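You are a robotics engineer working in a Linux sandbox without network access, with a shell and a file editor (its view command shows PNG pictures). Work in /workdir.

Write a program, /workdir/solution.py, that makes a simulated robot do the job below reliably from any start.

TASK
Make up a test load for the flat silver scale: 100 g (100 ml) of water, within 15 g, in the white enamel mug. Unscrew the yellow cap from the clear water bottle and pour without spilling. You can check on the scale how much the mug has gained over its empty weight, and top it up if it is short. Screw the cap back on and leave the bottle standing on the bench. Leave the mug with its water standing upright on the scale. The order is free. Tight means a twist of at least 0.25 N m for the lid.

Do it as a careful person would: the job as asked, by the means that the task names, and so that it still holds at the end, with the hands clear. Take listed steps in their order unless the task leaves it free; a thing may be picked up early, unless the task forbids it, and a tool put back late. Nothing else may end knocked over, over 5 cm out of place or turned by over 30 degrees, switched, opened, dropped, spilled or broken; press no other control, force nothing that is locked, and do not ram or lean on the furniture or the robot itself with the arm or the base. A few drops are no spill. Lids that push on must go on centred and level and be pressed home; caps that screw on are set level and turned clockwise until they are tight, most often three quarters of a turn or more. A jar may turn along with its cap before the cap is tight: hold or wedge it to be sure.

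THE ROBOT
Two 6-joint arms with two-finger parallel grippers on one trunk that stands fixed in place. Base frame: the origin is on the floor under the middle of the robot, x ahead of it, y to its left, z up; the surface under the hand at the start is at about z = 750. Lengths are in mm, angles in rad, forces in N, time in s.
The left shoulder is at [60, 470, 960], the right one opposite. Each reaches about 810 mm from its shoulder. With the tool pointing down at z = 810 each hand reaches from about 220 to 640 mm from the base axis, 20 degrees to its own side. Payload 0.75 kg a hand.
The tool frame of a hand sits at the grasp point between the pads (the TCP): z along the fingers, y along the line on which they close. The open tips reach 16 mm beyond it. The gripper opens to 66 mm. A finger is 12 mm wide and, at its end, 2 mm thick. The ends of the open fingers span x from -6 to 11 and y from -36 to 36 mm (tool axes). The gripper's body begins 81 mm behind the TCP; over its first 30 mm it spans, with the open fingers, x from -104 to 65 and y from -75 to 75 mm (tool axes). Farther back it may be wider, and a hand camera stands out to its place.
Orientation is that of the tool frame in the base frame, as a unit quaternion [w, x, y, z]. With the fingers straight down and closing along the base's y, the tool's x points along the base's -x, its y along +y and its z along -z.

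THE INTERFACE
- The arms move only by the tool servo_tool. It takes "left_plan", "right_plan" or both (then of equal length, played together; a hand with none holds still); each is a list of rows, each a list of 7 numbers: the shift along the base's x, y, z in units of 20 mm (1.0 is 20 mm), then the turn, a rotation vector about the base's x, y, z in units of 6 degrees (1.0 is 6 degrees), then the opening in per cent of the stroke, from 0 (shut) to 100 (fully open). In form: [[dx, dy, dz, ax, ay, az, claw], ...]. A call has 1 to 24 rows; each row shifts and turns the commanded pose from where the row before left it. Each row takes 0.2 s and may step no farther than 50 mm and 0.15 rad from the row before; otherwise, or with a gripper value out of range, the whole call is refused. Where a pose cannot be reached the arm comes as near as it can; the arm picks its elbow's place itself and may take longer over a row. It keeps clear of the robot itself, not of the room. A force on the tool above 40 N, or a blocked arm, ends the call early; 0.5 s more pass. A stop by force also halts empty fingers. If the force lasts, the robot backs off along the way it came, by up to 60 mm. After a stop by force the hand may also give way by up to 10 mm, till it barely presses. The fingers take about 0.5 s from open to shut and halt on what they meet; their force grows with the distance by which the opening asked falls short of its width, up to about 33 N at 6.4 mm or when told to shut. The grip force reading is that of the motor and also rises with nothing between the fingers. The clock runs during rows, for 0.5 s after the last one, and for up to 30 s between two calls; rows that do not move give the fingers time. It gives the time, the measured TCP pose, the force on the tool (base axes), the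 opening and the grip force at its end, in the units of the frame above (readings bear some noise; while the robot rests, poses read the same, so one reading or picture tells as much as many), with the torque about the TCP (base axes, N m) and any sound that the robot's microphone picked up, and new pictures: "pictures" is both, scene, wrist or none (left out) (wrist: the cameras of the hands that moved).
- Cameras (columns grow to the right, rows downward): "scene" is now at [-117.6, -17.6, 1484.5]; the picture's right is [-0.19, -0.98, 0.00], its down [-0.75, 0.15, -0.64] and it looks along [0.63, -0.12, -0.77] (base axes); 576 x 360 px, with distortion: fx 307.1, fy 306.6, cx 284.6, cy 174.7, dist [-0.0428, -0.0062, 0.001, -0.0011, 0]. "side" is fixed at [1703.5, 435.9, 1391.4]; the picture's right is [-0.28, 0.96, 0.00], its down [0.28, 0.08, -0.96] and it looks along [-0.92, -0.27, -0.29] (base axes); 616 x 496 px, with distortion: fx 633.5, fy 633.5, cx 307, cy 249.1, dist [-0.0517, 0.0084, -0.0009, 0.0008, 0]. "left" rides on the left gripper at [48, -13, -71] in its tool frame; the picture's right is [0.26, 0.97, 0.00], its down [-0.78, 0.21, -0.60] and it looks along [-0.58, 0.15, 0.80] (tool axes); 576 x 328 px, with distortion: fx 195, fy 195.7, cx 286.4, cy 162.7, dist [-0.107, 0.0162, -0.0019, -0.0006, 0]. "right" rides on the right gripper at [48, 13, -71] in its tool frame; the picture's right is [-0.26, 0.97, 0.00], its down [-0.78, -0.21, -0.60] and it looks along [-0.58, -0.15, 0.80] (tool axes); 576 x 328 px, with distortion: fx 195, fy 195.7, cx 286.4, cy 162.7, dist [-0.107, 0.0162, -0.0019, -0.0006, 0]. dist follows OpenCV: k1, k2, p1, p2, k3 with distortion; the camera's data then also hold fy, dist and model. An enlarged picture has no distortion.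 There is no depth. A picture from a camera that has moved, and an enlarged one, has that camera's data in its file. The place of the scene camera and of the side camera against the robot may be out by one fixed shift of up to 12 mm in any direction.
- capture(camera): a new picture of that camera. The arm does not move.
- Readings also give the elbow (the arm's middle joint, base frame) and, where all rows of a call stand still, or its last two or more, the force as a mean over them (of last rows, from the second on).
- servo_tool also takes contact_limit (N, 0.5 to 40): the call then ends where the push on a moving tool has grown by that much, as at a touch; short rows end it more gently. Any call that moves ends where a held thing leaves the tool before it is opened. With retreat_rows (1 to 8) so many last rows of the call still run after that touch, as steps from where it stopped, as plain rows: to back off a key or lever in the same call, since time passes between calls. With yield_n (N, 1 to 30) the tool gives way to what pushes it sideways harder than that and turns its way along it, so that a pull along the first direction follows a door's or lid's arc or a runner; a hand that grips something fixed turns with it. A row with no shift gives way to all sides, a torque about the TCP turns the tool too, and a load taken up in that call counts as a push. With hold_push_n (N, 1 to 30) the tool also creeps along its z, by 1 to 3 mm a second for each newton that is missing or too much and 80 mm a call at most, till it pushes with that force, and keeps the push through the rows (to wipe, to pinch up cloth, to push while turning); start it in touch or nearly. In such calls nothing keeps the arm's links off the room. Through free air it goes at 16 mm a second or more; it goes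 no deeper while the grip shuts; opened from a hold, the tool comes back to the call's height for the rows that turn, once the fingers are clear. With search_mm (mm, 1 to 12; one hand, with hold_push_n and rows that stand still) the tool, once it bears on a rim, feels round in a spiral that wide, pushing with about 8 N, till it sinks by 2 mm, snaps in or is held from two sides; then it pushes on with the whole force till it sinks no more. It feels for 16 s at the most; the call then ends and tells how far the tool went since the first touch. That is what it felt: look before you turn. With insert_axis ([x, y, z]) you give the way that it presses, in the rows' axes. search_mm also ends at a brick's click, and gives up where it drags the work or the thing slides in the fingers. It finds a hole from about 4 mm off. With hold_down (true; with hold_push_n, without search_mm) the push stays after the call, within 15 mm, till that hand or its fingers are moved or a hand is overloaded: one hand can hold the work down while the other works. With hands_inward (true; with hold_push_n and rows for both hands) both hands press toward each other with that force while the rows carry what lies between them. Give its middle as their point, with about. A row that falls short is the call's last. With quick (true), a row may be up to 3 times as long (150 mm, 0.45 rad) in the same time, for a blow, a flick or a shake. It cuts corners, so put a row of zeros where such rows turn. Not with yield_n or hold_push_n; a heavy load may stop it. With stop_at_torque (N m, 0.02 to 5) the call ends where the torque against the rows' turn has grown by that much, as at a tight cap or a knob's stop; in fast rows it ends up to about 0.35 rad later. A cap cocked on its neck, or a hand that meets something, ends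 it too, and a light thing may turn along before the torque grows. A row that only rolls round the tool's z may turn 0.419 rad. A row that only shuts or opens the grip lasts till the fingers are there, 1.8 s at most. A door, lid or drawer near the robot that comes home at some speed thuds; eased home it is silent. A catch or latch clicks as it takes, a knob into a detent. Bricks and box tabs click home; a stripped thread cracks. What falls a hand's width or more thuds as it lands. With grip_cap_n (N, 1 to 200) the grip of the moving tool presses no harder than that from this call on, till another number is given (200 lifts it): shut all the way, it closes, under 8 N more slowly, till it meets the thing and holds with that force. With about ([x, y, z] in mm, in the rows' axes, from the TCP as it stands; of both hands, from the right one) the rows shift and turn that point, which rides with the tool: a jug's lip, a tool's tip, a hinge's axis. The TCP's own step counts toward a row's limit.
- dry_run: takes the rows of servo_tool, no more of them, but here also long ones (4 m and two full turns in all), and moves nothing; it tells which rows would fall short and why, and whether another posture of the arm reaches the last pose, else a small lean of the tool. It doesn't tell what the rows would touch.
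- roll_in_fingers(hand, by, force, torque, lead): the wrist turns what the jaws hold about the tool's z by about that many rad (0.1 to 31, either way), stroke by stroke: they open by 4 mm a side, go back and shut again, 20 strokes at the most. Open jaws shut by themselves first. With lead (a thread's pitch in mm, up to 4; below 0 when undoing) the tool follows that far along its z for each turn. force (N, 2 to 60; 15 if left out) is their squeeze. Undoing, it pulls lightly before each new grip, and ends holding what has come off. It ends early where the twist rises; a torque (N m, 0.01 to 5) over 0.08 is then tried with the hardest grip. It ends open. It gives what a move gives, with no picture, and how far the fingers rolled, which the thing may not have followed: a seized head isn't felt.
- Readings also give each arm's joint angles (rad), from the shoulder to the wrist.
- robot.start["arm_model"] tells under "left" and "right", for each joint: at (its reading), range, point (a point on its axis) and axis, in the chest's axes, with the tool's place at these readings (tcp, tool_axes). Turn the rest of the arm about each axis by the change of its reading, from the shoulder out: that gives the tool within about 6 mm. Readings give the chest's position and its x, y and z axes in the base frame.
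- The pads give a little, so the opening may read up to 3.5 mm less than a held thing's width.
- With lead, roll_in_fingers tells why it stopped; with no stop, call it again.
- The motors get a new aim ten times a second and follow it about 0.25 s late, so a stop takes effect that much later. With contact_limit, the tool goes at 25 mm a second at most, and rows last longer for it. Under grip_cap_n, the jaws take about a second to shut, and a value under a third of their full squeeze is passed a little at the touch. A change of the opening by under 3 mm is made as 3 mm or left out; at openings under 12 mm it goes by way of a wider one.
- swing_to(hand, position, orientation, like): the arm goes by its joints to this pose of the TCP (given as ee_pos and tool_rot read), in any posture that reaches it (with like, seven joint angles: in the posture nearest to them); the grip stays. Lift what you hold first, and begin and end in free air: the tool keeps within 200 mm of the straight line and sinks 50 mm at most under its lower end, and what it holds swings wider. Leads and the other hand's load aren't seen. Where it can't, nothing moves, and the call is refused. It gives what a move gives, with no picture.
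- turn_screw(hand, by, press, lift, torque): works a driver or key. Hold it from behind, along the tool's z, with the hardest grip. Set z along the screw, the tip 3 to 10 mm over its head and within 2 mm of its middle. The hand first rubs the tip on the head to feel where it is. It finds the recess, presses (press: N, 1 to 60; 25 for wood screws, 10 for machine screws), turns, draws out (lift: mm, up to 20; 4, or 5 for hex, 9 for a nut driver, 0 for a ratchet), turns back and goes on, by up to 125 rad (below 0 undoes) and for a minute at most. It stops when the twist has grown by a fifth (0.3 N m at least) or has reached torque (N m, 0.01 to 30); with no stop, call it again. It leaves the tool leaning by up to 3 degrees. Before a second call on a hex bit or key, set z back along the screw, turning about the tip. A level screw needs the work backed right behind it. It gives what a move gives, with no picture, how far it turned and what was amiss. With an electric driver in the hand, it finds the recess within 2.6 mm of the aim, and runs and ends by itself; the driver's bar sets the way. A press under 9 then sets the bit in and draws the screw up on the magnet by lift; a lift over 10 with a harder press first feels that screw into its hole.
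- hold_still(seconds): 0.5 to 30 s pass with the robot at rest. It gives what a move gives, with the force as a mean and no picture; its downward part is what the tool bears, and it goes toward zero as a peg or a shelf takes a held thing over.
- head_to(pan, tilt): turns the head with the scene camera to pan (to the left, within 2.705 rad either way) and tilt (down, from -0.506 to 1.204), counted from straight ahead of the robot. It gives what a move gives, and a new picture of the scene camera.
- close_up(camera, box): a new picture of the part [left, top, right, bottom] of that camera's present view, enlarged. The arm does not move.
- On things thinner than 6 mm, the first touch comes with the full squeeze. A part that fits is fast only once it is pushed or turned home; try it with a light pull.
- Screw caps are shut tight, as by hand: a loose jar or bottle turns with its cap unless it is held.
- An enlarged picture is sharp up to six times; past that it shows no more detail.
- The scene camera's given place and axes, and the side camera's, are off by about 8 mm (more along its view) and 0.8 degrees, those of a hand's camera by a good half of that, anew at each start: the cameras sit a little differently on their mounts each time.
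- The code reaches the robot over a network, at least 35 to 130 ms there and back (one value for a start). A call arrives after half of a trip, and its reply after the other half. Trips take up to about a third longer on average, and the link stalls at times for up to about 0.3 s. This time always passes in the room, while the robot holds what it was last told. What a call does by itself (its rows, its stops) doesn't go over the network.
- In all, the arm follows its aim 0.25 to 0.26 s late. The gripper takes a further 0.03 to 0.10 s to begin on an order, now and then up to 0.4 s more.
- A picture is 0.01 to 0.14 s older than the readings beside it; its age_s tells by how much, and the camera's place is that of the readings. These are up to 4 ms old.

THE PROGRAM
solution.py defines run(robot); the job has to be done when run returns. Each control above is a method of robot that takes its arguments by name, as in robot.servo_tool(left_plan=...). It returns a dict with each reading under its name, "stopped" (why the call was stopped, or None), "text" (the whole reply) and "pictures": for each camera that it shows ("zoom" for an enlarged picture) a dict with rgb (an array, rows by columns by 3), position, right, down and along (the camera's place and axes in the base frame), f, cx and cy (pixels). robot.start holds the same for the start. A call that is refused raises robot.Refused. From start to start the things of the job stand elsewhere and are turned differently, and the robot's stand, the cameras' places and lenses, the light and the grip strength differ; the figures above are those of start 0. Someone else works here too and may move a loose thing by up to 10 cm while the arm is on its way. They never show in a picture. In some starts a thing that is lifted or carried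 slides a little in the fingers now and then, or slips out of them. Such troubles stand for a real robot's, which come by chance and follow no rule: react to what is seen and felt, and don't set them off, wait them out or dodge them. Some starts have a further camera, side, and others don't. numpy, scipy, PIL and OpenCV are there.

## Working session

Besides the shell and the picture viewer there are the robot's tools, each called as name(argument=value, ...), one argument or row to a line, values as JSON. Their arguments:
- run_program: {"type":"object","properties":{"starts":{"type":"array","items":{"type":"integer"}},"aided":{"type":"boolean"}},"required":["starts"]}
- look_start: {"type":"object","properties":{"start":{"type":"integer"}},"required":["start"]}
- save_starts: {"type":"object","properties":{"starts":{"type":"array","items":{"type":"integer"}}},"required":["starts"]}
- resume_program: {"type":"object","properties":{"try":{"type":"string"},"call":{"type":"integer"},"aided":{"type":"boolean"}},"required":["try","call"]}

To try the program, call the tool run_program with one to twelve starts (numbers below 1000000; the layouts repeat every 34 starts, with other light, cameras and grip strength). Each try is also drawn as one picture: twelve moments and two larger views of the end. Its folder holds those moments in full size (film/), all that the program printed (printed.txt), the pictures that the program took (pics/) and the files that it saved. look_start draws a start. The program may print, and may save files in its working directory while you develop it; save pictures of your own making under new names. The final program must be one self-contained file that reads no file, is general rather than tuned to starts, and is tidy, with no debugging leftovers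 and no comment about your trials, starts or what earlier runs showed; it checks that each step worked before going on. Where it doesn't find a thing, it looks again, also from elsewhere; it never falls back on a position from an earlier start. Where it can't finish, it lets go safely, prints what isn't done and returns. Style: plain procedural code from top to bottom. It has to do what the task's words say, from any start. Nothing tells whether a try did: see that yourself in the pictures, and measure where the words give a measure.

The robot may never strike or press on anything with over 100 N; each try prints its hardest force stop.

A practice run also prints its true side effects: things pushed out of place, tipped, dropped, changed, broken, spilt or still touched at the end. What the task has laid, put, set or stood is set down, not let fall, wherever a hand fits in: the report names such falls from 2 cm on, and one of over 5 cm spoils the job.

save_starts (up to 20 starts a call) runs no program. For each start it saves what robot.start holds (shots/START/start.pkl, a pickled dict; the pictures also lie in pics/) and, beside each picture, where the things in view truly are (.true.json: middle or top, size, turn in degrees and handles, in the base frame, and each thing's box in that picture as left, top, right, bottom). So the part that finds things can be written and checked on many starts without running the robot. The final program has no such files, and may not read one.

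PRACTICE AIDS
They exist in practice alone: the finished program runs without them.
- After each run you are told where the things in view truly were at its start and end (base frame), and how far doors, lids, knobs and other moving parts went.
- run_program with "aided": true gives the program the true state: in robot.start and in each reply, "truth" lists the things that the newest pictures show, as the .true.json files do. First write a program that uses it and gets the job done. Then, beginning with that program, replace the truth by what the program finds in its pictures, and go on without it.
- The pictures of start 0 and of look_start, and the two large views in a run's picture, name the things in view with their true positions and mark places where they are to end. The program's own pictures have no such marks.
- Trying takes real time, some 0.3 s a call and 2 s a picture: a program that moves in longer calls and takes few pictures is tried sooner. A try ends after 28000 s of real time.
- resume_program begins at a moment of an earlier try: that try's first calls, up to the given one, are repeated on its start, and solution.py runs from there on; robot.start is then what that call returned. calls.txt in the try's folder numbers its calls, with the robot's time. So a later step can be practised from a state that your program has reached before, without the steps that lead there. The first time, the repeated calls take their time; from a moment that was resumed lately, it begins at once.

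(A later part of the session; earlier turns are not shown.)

```bash
cd /workdir/dev; cat build.sh; wc -l p*.py; cat p4_task.py
```

```text
cd /workdir/dev; cat p1_core.py p2_see.py p3_plan.py p4_task.py "$@" > ../solution.py; python3 -c "import ast;ast.parse(open('../solution.py').read())"
  429 p1_core.py
  260 p2_see.py
  212 p3_plan.py
  550 p4_task.py
    9 pics.py
 1460 total


# ------------------------------------------------- getting about and looking

STATIONS = [(330, 300, 1030, -10, -10, 0), (420, 250, 1020, -45, -23, 0), (470, 130, 1030, -40, 5, -60),
            (335, 50, 1020, -57, -5, -110), (390, 75, 1020, -50, 0, 70), (450, 110, 1030, -75, 25, 0),
            (250, 300, 1140, -45, -15, 0)]  # x, y, z, yaw, tilt and roll of the left hand; the right one mirrors them


def travel(robot, hand, p, R):
    """Swing through free air to a pose, rising over what is in the way."""
    start, goal = angles(hand), posture(hand, p, R)
    if goal is None:
        raise Stuck("the %s hand cannot reach %s" % (hand, np.round(p)))
    ends = [(forward(hand, q)[0], room(hand, q)) for q in (start, goal)]
    rise, routes = np.array([0, -DEG, 0, 0, 0, 0]), []
    for first, last in sorted(itertools.product((0, 10, 20, 35), repeat=2), key=sum):
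        stops = [start, start + first * rise, goal + last * rise, goal]
        spare = min(room(hand, q) - min(35, *[gap_ + 0.3 * norm(forward(hand, q)[0] - end) for end, gap_ in ends])
                    for a, b in zip(stops, stops[1:]) for q in np.linspace(a, b, int(norm(b - a) / 0.06) + 1))
        routes.append((spare, stops))
        if spare > -5:
            break
    stops = max(routes, key=lambda route: route[0])[1]
    for a, b in zip(stops, stops[1:]):
        if norm(b - a) > 0:
            swing(robot, hand, b, speed=220)


def park(robot, hand):
    """Hold a hand high on its own side, fingers down."""
    spot = np.array([320, 400 if hand == "left" else -400, 1060.0])
    travel(robot, hand, spot, tool(bearing(hand, spot)))


def survey(robot):
    """Pictures of the bench from both hands and the head, each time from somewhat elsewhere."""
    views, shift = [], NOW["surveys"] % 3 * np.array([-20, 20, 15])
    NOW["surveys"] += 1
    for hand, side in zip(HANDS, (1, -1)):
        for x, y, z, yaw, tilt, roll in STATIONS:
            station = (shift + [x, y, z]) * [1.0, side, 1], tool(yaw * side * DEG, tilt * DEG, roll * side * DEG)
            if posture(hand, *station) is not None:
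                travel(robot, hand, *station)
                views.append(look(robot, hand))
        park(robot, hand)
    return views + [look(robot, "scene")]


def calibrate_arms(robot):
    """Survey the bench till the calibration fits; returns the views of the last survey."""
    views = []
    for _ in range(3):
        views = views[-15:] + survey(robot)
        if calibrate(views):
            NOW["calibrated"] = True
            return renewed(views[-15:])
    raise Stuck("the cameras could not be calibrated on the bench")


def find_things(robot, views=None):
    """Find the bottle, the mug and the scale, in a new survey if need be."""
    for _ in range(3):
        THINGS.clear()
        views = views or survey(robot)
        cap, cap_strength = find_cap(views)
        scale, yaw, scale_strength = find_scale(views)
        mug, mug_strength = max((find_mug(views, z + MUG_HEIGHT) for z in (BENCH, PAN_Z)), key=lambda found: found[1])
        if cap_strength > 1.9 and scale_strength > 2 and mug_strength > 0.5:
            THINGS.update({"cap": cap, "mug": mug, "handle": find_handle(views, mug), "scale": scale,
                           "scale yaw": yaw, "views": views, "places seen": [cap, mug]})
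            return
        views = None
    raise Stuck("the bottle, the mug and the scale were not all found")


def spot_mug(robot, hand):
    """Measure the mug with a hand's camera; returns how far it is from where it was thought to be."""
    view, old = look(robot, hand), THINGS["mug"]
    mug, share = fit_rim(view, find_mug([view], old[2], (old[:2] - 30, old[:2] + 30))[0])
    if share < 0.25 or norm(mug - old) > 25:
        raise Stuck("the mug is not where it was")
    THINGS["mug"] = mug
    return mug - old


def spot_cap(robot, hand):
    """Measure the cap on the standing bottle with a hand's camera."""
    old = THINGS["cap"]
    view = look_close(robot, hand, old, 45)
    cap, share = fit_yellow(view, old, CAP_SHAPE, LEVEL)
    if share < 0.2 or norm(cap - old) > 25:
        raise Stuck("the bottle is not where it was")
    toward = at(view["place"] - cap, 0)
    near_wall = cap + 15 * toward / norm(toward) + circle(3)  # unlike the top, it shows no glare
    if hand == "left":  # from below, its camera tells the direction better than the distance
        ahead = pose(hand)[1][:, 2]
        cap = at(cap + ahead * ((old - cap) @ ahead), CAP_Z)
    elif NOW["opened"] and is_yellow(colours(view, near_wall[None])).mean() < 0.35:
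        raise Stuck("the cap is not on the bottle")
    THINGS["cap"] = cap


# ------------------------------------------------------- arranging the things

def take_hold(robot, hand, name, least, most):
    """Shut the fingers on a thing that is so many mm wide."""
    relax(robot, hand)
    if not least < grip(robot, hand, 0) < most:
        raise Stuck("the %s hand did not get hold of the %s" % (hand, name))
    HELD[hand] = {"name": name, "width": width(hand), "rest": pose(hand)}


def lift_over(robot, hand, goal, height):
    """Take what a hand holds straight up to a height, and then over a pose."""
    for p, R in (pose(hand), goal):
        reach(robot, hand, at(p, height), R, speed=80, within=8)


def set_down(robot, hand, p, R, above=22):
    """Lower what a hand holds till it stands, with the tool at about this pose; feel for it from so far above."""
    if pose(hand)[0][2] > p[2] + above:
        reach(robot, hand, p + above * UP, R, speed=70, within=6)
    stalls = 0
    for _ in range(17 + above // 3):
        before = pose(hand)[0][2]
        move(robot, hand, at(p, before - 4), R, speed=25)
        after = pose(hand)[0][2]
        stalls = stalls + 1 if before - after < 1.5 else 0
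        if stalls >= (2 if after < p[2] + 8 else 4):
            return
    raise Stuck("the %s hand found nothing to set its load on" % hand)


def release(robot, hand, opening):
    HELD.pop(hand, None)
    grip(robot, hand, opening)


def put_back(robot, hand):
    """Set what a hand holds down where it was taken, and open the hand."""
    if hand in HELD and norm(pose(hand)[0] - HELD[hand]["rest"][0]) > 15:
        p, R = HELD[hand]["rest"]
        may_hang = HELD[hand]["name"] == "bottle"  # it can slide down as far as its neck
        if norm((pose(hand)[0] - p)[:2]) > 20:
            lift_over(robot, hand, (p, R), CARRY_Z if may_hang else max(pose(hand)[0][2], p[2] + 22))
        set_down(robot, hand, p, R, 115 if may_hang else 22)
    release(robot, hand, 66)


def withdraw(robot, hand, by):
    """Draw a hand back along its fingers."""
    reach(robot, hand, *backed(pose(hand), by), speed=70, within=8)


def carry(robot, hand, leave, lift):
    """Lift what a hand holds, take it over and set it down."""
    lift_over(robot, hand, leave, max(pose(hand)[0][2], leave[0][2]) + lift)
    set_down(robot, hand, *leave)


def move_mug(robot, hand, take, leave):
    """Carry the mug by its rim from one pose of the hand to another."""
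    grip(robot, hand, 44)
    travel(robot, hand, *backed(take, 85))
    for back in (80, 40):
        reach(robot, hand, *backed(take, back), speed=70, within=4)
        take = take[0] + spot_mug(robot, hand), take[1]
    reach(robot, hand, *take, speed=50, within=2)
    take_hold(robot, hand, "mug", 1, 10)
    carry(robot, hand, leave, 32)
    release(robot, hand, 36)
    spin = leave[1] @ take[1].T
    THINGS["mug"] = leave[0] + spin @ (THINGS["mug"] - take[0])
    THINGS["handle"] += turn_of(spin)[2]
    reach(robot, hand, *backed(leave, 70), speed=70, within=6)
    spot_mug(robot, hand)
    park(robot, hand)


def take_cap(robot, tilt, roll):
    """Bring the right hand to the cap on the bottle and grip it."""
    grip(robot, "right", 56)
    travel(robot, "right", *backed(cap_grip(THINGS["cap"], tilt, roll), 60))
    for back in (55, 30):
        reach(robot, "right", *backed(cap_grip(THINGS["cap"], tilt, roll), back), speed=70)
        spot_cap(robot, "right")
    reach(robot, "right", *cap_grip(THINGS["cap"], tilt, roll), speed=50, within=1.5)
    take_hold(robot, "right", "cap", 26, 35)


def move_bottle(robot, goal):
    """Carry the shut bottle by its cap."""
    margin, tilt = plan_bottle(goal)
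    if margin < 0:
        raise Stuck("the right hand cannot carry the bottle")
    take_cap(robot, tilt, 0)
    carry(robot, "right", cap_grip(goal, tilt), 22)
    release(robot, "right", 56)
    THINGS["cap"] = goal
    reach(robot, "right", *backed(cap_grip(goal, tilt), 55), speed=70, within=6)
    spot_cap(robot, "right")
    park(robot, "right")


def arrange(robot):
    """Get the mug on to the scale and the bottle to where both hands can work on it."""
    moved = False
    for _ in range(5):
        if norm(THINGS["mug"] - pan()) < 22:
            stand = plan_stand()
            if norm(stand - THINGS["cap"]) > 1:
                move_bottle(robot, stand)
            return
        plan = plan_mug(HANDS, pan())
        if plan[0] < 15 and not moved:
            plan = max(plan, plan_relay(), key=lambda option: option[0])
        aside = np.array([335, -400, CAP_Z])
        if plan[0] < 10 and norm(THINGS["cap"] - aside) > 100:
            spots = free_spots(aside[:2] - 45, aside[:2] + 90, 50, ("bottle",))
            if len(spots):
                move_bottle(robot, at(min(spots, key=lambda spot: norm(spot - aside)), CAP_Z))
                continue
        if plan[0] < 0:
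            break
        move_mug(robot, *plan[1:])
        moved = True
    raise Stuck("there is no way to bring the mug to the scale")


# -------------------------------------------------------------------- the cap

def hold_bottle(robot):
    """Grip the standing bottle round its waist with the left hand."""
    offset = side_slack(THINGS["cap"])[1]
    grip(robot, "left", 66)
    travel(robot, "left", *raised(backed(side_grip(THINGS["cap"], offset), 70), 140))
    spot_cap(robot, "left")
    for back in (70, 55):
        reach(robot, "left", *backed(side_grip(THINGS["cap"], offset), back), speed=70, within=2.5)
        spot_cap(robot, "left")
    reach(robot, "left", *backed(side_grip(THINGS["cap"], offset), 48), speed=40, within=1.5)
    reach(robot, "left", *side_grip(THINGS["cap"], offset), speed=35, within=2)
    take_hold(robot, "left", "bottle", 50, 64)


def lift_cap(robot):
    """Pull lightly on the cap; says whether it came off the bottle."""
    p, R = pose("right")
    before = p[2] - pose("left")[0][2]
    move(robot, "right", p + 22 * UP, R, speed=30)
    came_off = pose("right")[0][2] - pose("left")[0][2] > before + 13
    if came_off:
        reach(robot, "right", p + 55 * UP, R, speed=70, within=8)
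    else:
        move(robot, "right", at(p, CAP_Z + 6), R, speed=30)
    return came_off


def unscrew(robot):
    """Turn the cap off the held bottle and keep it in the right hand, above the neck."""
    for strokes in ([316], [60] * 5, [60] * 5):
        take_cap(robot, 0, 158 * DEG)
        NOW.update(opened=True, shut=False)
        for stroke in strokes:
            twist(robot, -stroke * DEG)
            if lift_cap(robot):
                return
        release(robot, "right", 56)
        withdraw(robot, "right", 50)
    raise Stuck("the cap did not come off")


def over_neck(R):
    """The pose from which the right hand's camera sees the open neck past the cap in its fingers."""
    return at(THINGS["cap"], RING_Z + 52) - 44 * R[:, 0], R


def spot_ring(robot, R):
    """Measure where the open bottle stands."""
    for _ in range(3):
        old = at(THINGS["cap"], RING_Z)
        reach(robot, "right", *over_neck(R), speed=70)
        ring, share = fit_ring(look_close(robot, "right", old, 45), old)
        if share > 0.3:
            THINGS["cap"] = at(ring, CAP_Z)
            if norm(ring - old) < 8:
                return
    raise Stuck("the bottle's neck was not found")


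def seat_cap(robot, R, nudge):
    """Set the cap on the neck; says whether it sank over it."""
    spot_ring(robot, R)
    p, axes = pose("right")
    guess = p + 4 * axes[:, 2]
    cap, share = fit_yellow(look_close(robot, "right", guess, 26), guess, LOOSE_CAP, np.eye(3))
    if share < 0.4:
        raise Stuck("the cap does not sit right in the fingers")
    goal = THINGS["cap"] + nudge + 2.4 * UP - R @ axes.T @ (cap - p)
    hover = max(goal[2] + 16, CAP_Z + 28)
    reach(robot, "right", at(goal, hover + 12), R, speed=50)
    reach(robot, "right", at(goal, hover), R, speed=40, within=1.2)
    for height in np.r_[np.linspace(hover, goal[2] + 6, 4)[1:], goal[2] + 1, goal[2] - 2]:
        move(robot, "right", at(goal, height), R, speed=20)
        if pose("right")[0][2] > height + 7.5:
            return False
    send(robot, "right", [np.r_[-2 * UP, 0, 0, 0]] * 2)
    return pose("right")[0][2] < goal[2] + 3


def tighten(robot):
    """Turn the cap clockwise in small steps till it is tight or the wrist is at its end; says whether it is tight."""
    for _ in range(60):
        twist(robot, 6 * DEG)
        if NOW["right_ft_torque"][2] > TIGHT:
            return True
        if angles("right")[5] > 162 * DEG:
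            break
    return False


def finish_cap(robot):
    """Take the cap on its thread in a fresh grip and turn it on, till it is tight in such a grip."""
    tight = False
    for _ in range(4):
        release(robot, "right", 56)
        withdraw(robot, "right", 50)
        if tight:
            NOW["shut"] = True
            return
        take_cap(robot, 0, -156 * DEG)
        tight = tighten(robot)
    raise Stuck("the cap did not get tight")


def stand_bottle(robot, R):
    """Let the open bottle stand freely, see where it is with the right hand turned to R, and hold it there."""
    put_back(robot, "left")
    if pose("left")[0][2] > GRIP_Z + 25:  # the bottle has slipped down through the fingers
        withdraw(robot, "left", 65)
        reach(robot, "left", at(pose("left")[0], GRIP_Z), pose("left")[1], speed=70, within=5)
    travel(robot, "right", *over_neck(R))
    spot_ring(robot, R)
    hold = backed((at(THINGS["cap"], GRIP_Z), pose("left")[1]), GRIP_AHEAD)
    if norm(pose("left")[0] - hold[0]) > 40:
        reach(robot, "left", *backed(hold, 55), speed=40, within=1.5)
    reach(robot, "left", *hold, speed=30, within=2)
    take_hold(robot, "left", "bottle", 50, 64)


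def screw_on(robot):
    """Put the cap in the right hand on the open bottle, with the left one holding that, and tighten it."""
    R = tool(bearing("right", THINGS["cap"]), 0, -156 * DEG)
    stand_bottle(robot, R)
    act(robot.hold_still, seconds=2)
    for attempt in range(8):
        if seat_cap(robot, R, 1.5 * (attempt > 1) * heading(2.4 * attempt)):
            seated, first = pose("right")[0][2], angles("right")[5]
            twist(robot, 250 * DEG, stop_at_torque=0.35)
            tight = tighten(robot)
            turned = angles("right")[5] - first
            if turned > 200 * DEG and (tight or pose("right")[0][2] < seated - 2):
                finish_cap(robot)
                return
            twist(robot, -turned)
        reach(robot, "right", pose("right")[0] + 35 * UP, R, speed=40, within=8)
    raise Stuck("the cap did not go on the neck")


def shut_bottle(robot):
    """Screw down a cap that lies loose on the neck or is only partly on its thread."""
    hold_bottle(robot)
    take_cap(robot, 0, -156 * DEG)
    if lift_cap(robot):
        screw_on(robot)
    else:
        finish_cap(robot)
    clear_hands(robot)


# ------------------------------------------------------------------ the water

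def read_scale(robot):
    return read_display(look_close(robot, "right", display(), 45), THINGS["scale"], THINGS["scale yaw"])


def weigh(robot):
    """The scale's reading once it is steady."""
    last = None
    for attempt in range(12):
        grams = read_scale(robot)
        if grams is None:
            reach(robot, "right", *watching(display(), nearer=(25, -25, 0)[attempt % 3]), within=10)
        elif last is not None and abs(grams - last) <= 1:
            return grams
        else:
            act(robot.hold_still, seconds=1.2)
        last = grams
    raise Stuck("the scale cannot be read")


def spot_neck(robot):
    """See how far the bottle has slid in the left hand."""
    p, R = pose("left")
    shift, strength = fit_neck(look_close(robot, "left", p + R @ RING, 50), p + R @ RING, R)
    if strength > 0.45:
        NOW["slid"] = (NOW["slid"] + shift) / 2
    if NOW["slid"][0] > 10 and NOW["slid"][2] > 8:  # so far down that the lip's place is not sure
        raise Stuck("the bottle slid in the left hand")


def tip_over(robot, yaw, end):
    """Tip the bottle smoothly to an angle."""
    start = np.arccos(np.clip(-pose("left")[1][2, 0], -1, 1)) / DEG
    tips = start + (end - start) * eased(int(abs(end - start) / 3) + 1)
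    follow(robot, "left", trace("left", [pouring(yaw, tip) for tip in tips]))


def run_water(robot, yaw, tip, grams, target):
    """Tip the bottle on, step by step, till the scale is about to show the target; returns the last angle."""
    first, rate, then = grams, 0.0, NOW["clock"]
    while grams + 3 + 0.8 * rate < target and tip < 100:
        wanted = np.clip((target - grams) / 6, 2.5, 9)  # g/s
        if grams < first + 2 and target - grams > 70:
            tip += 3 if tip < 54 else 1.5
            if tip % 6 < 1.5:
                spot_neck(robot)
        else:
            tip += max(wanted / 20 + 0.04 * (wanted - rate), -0.5)
        move(robot, "left", *pouring(yaw, tip), speed=60)
        new = read_scale(robot)
        if new is None or not -4 < new - grams < 40:
            break
        grams, rate, then = new, (new - grams) / (NOW["clock"] - then), NOW["clock"]
    move(robot, "left", *pouring(yaw, tip - 10), speed=200)
    return tip


def fill_mug(robot, yaw):
    """Pour from the bottle, upright beside the mug, till the mug has gained enough."""
    mug = THINGS["mug"]
    for higher in (110, 170):
        travel(robot, "right", *watching(mug, higher=higher))
        seen = find_mug([look(robot, "right"), look(robot, "scene")], mug[2], (mug[:2] - 50, mug[:2] + 50))[0]
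        if norm(seen - mug) < 18:
            break
    else:
        raise Stuck("the mug is not where it was")
    reach(robot, "right", *watching(display()), within=10)
    grams = weigh(robot)
    if grams < 30:
        raise Stuck("the mug does not rest on the scale")
    empty, tip = NOW.setdefault("empty", grams), 0
    try:
        for _ in range(8):
            NOW["gained"] = grams - empty
            if NOW["gained"] > WATER - 8:
                return
            if tip >= 90:
                break
            start = max(tip + 7, 30)
            tip_over(robot, yaw, start)
            tip = run_water(robot, yaw, start, grams, empty + WATER) - 10
            grams = weigh(robot)
        raise Stuck("no more water came")
    finally:
        if "left" in HELD:
            tip_over(robot, yaw, 0)


def pour(robot):
    """Take the open bottle to the mug and fill that."""
    NOW["slid"] = np.zeros(3)
    yaw = plan_pour()
    park(robot, "right")
    try:
        lift_over(robot, "left", pouring(yaw, 0), CARRY_Z)
        reach(robot, "left", *pouring(yaw, 0), speed=80, within=10)
        fill_mug(robot, yaw)
    finally:
        park(robot, "right")


# -------------------------------------------------------------------- the job

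def clear_hands(robot):
    """Set down what the hands hold, open them and take them away."""
    for hand in HANDS:
        put_back(robot, hand)
    for hand in ("right", "left"):
        if "cap" in THINGS and room(hand, angles(hand)) < 30:
            withdraw(robot, hand, 70)
            reach(robot, hand, *raised(pose(hand), max(0, 960 - pose(hand)[0][2])), within=15)
        park(robot, hand)


def check(robot):
    """See that the cap is on the standing bottle, and weigh the mug with the hands clear."""
    travel(robot, "right", *backed(cap_grip(THINGS["cap"]), 60))
    spot_cap(robot, "right")
    travel(robot, "right", *raised(watching(display()), 60))
    NOW["gained"] = weigh(robot) - NOW["empty"]
    park(robot, "right")
    if NOW["gained"] < -20:
        raise Stuck("the mug does not rest on the scale")


def do_job(robot):
    """Look at the bench anew and do whatever is still to do."""
    if not NOW["shut"] and "right" in HELD and norm(pose("right")[0] - THINGS["cap"]) > 20:
        screw_on(robot)
    clear_hands(robot)
    find_things(robot, None if NOW["calibrated"] else calibrate_arms(robot))
    if not NOW["shut"]:
        shut_bottle(robot)
    arrange(robot)
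    if NOW["gained"] < WATER - 10:
        hold_bottle(robot)
        unscrew(robot)
        try:
            pour(robot)
        finally:
            screw_on(robot)
        clear_hands(robot)
    check(robot)
    if NOW["gained"] < WATER - 10:
        raise Stuck("the mug is short of water")


def run(robot):
    """Do the job, taking it up again after any trouble."""
    set_up_arms(robot.start)
    THINGS.clear()
    NOW.update(calibrated=False, surveys=0, opened=False, shut=True, gained=0)
    for _ in range(6):
        try:
            do_job(robot)
            print("The mug on the scale has gained %d g, and the bottle stands shut." % NOW["gained"])
            if NOW["gained"] > WATER + 15:
                print("Not done: that is too much water.")
            return
        except (Stuck, robot.Refused) as trouble:
            print("Trouble:", trouble)
    try:
        clear_hands(robot)
    except (Stuck, robot.Refused) as trouble:
        print("The hands could not be cleared:", trouble)
    print("Not done: the mug has gained %d g of %d, and the bottle is %s."
          % (NOW["gained"], WATER, "shut" if NOW["shut"] else "not shut"))
```

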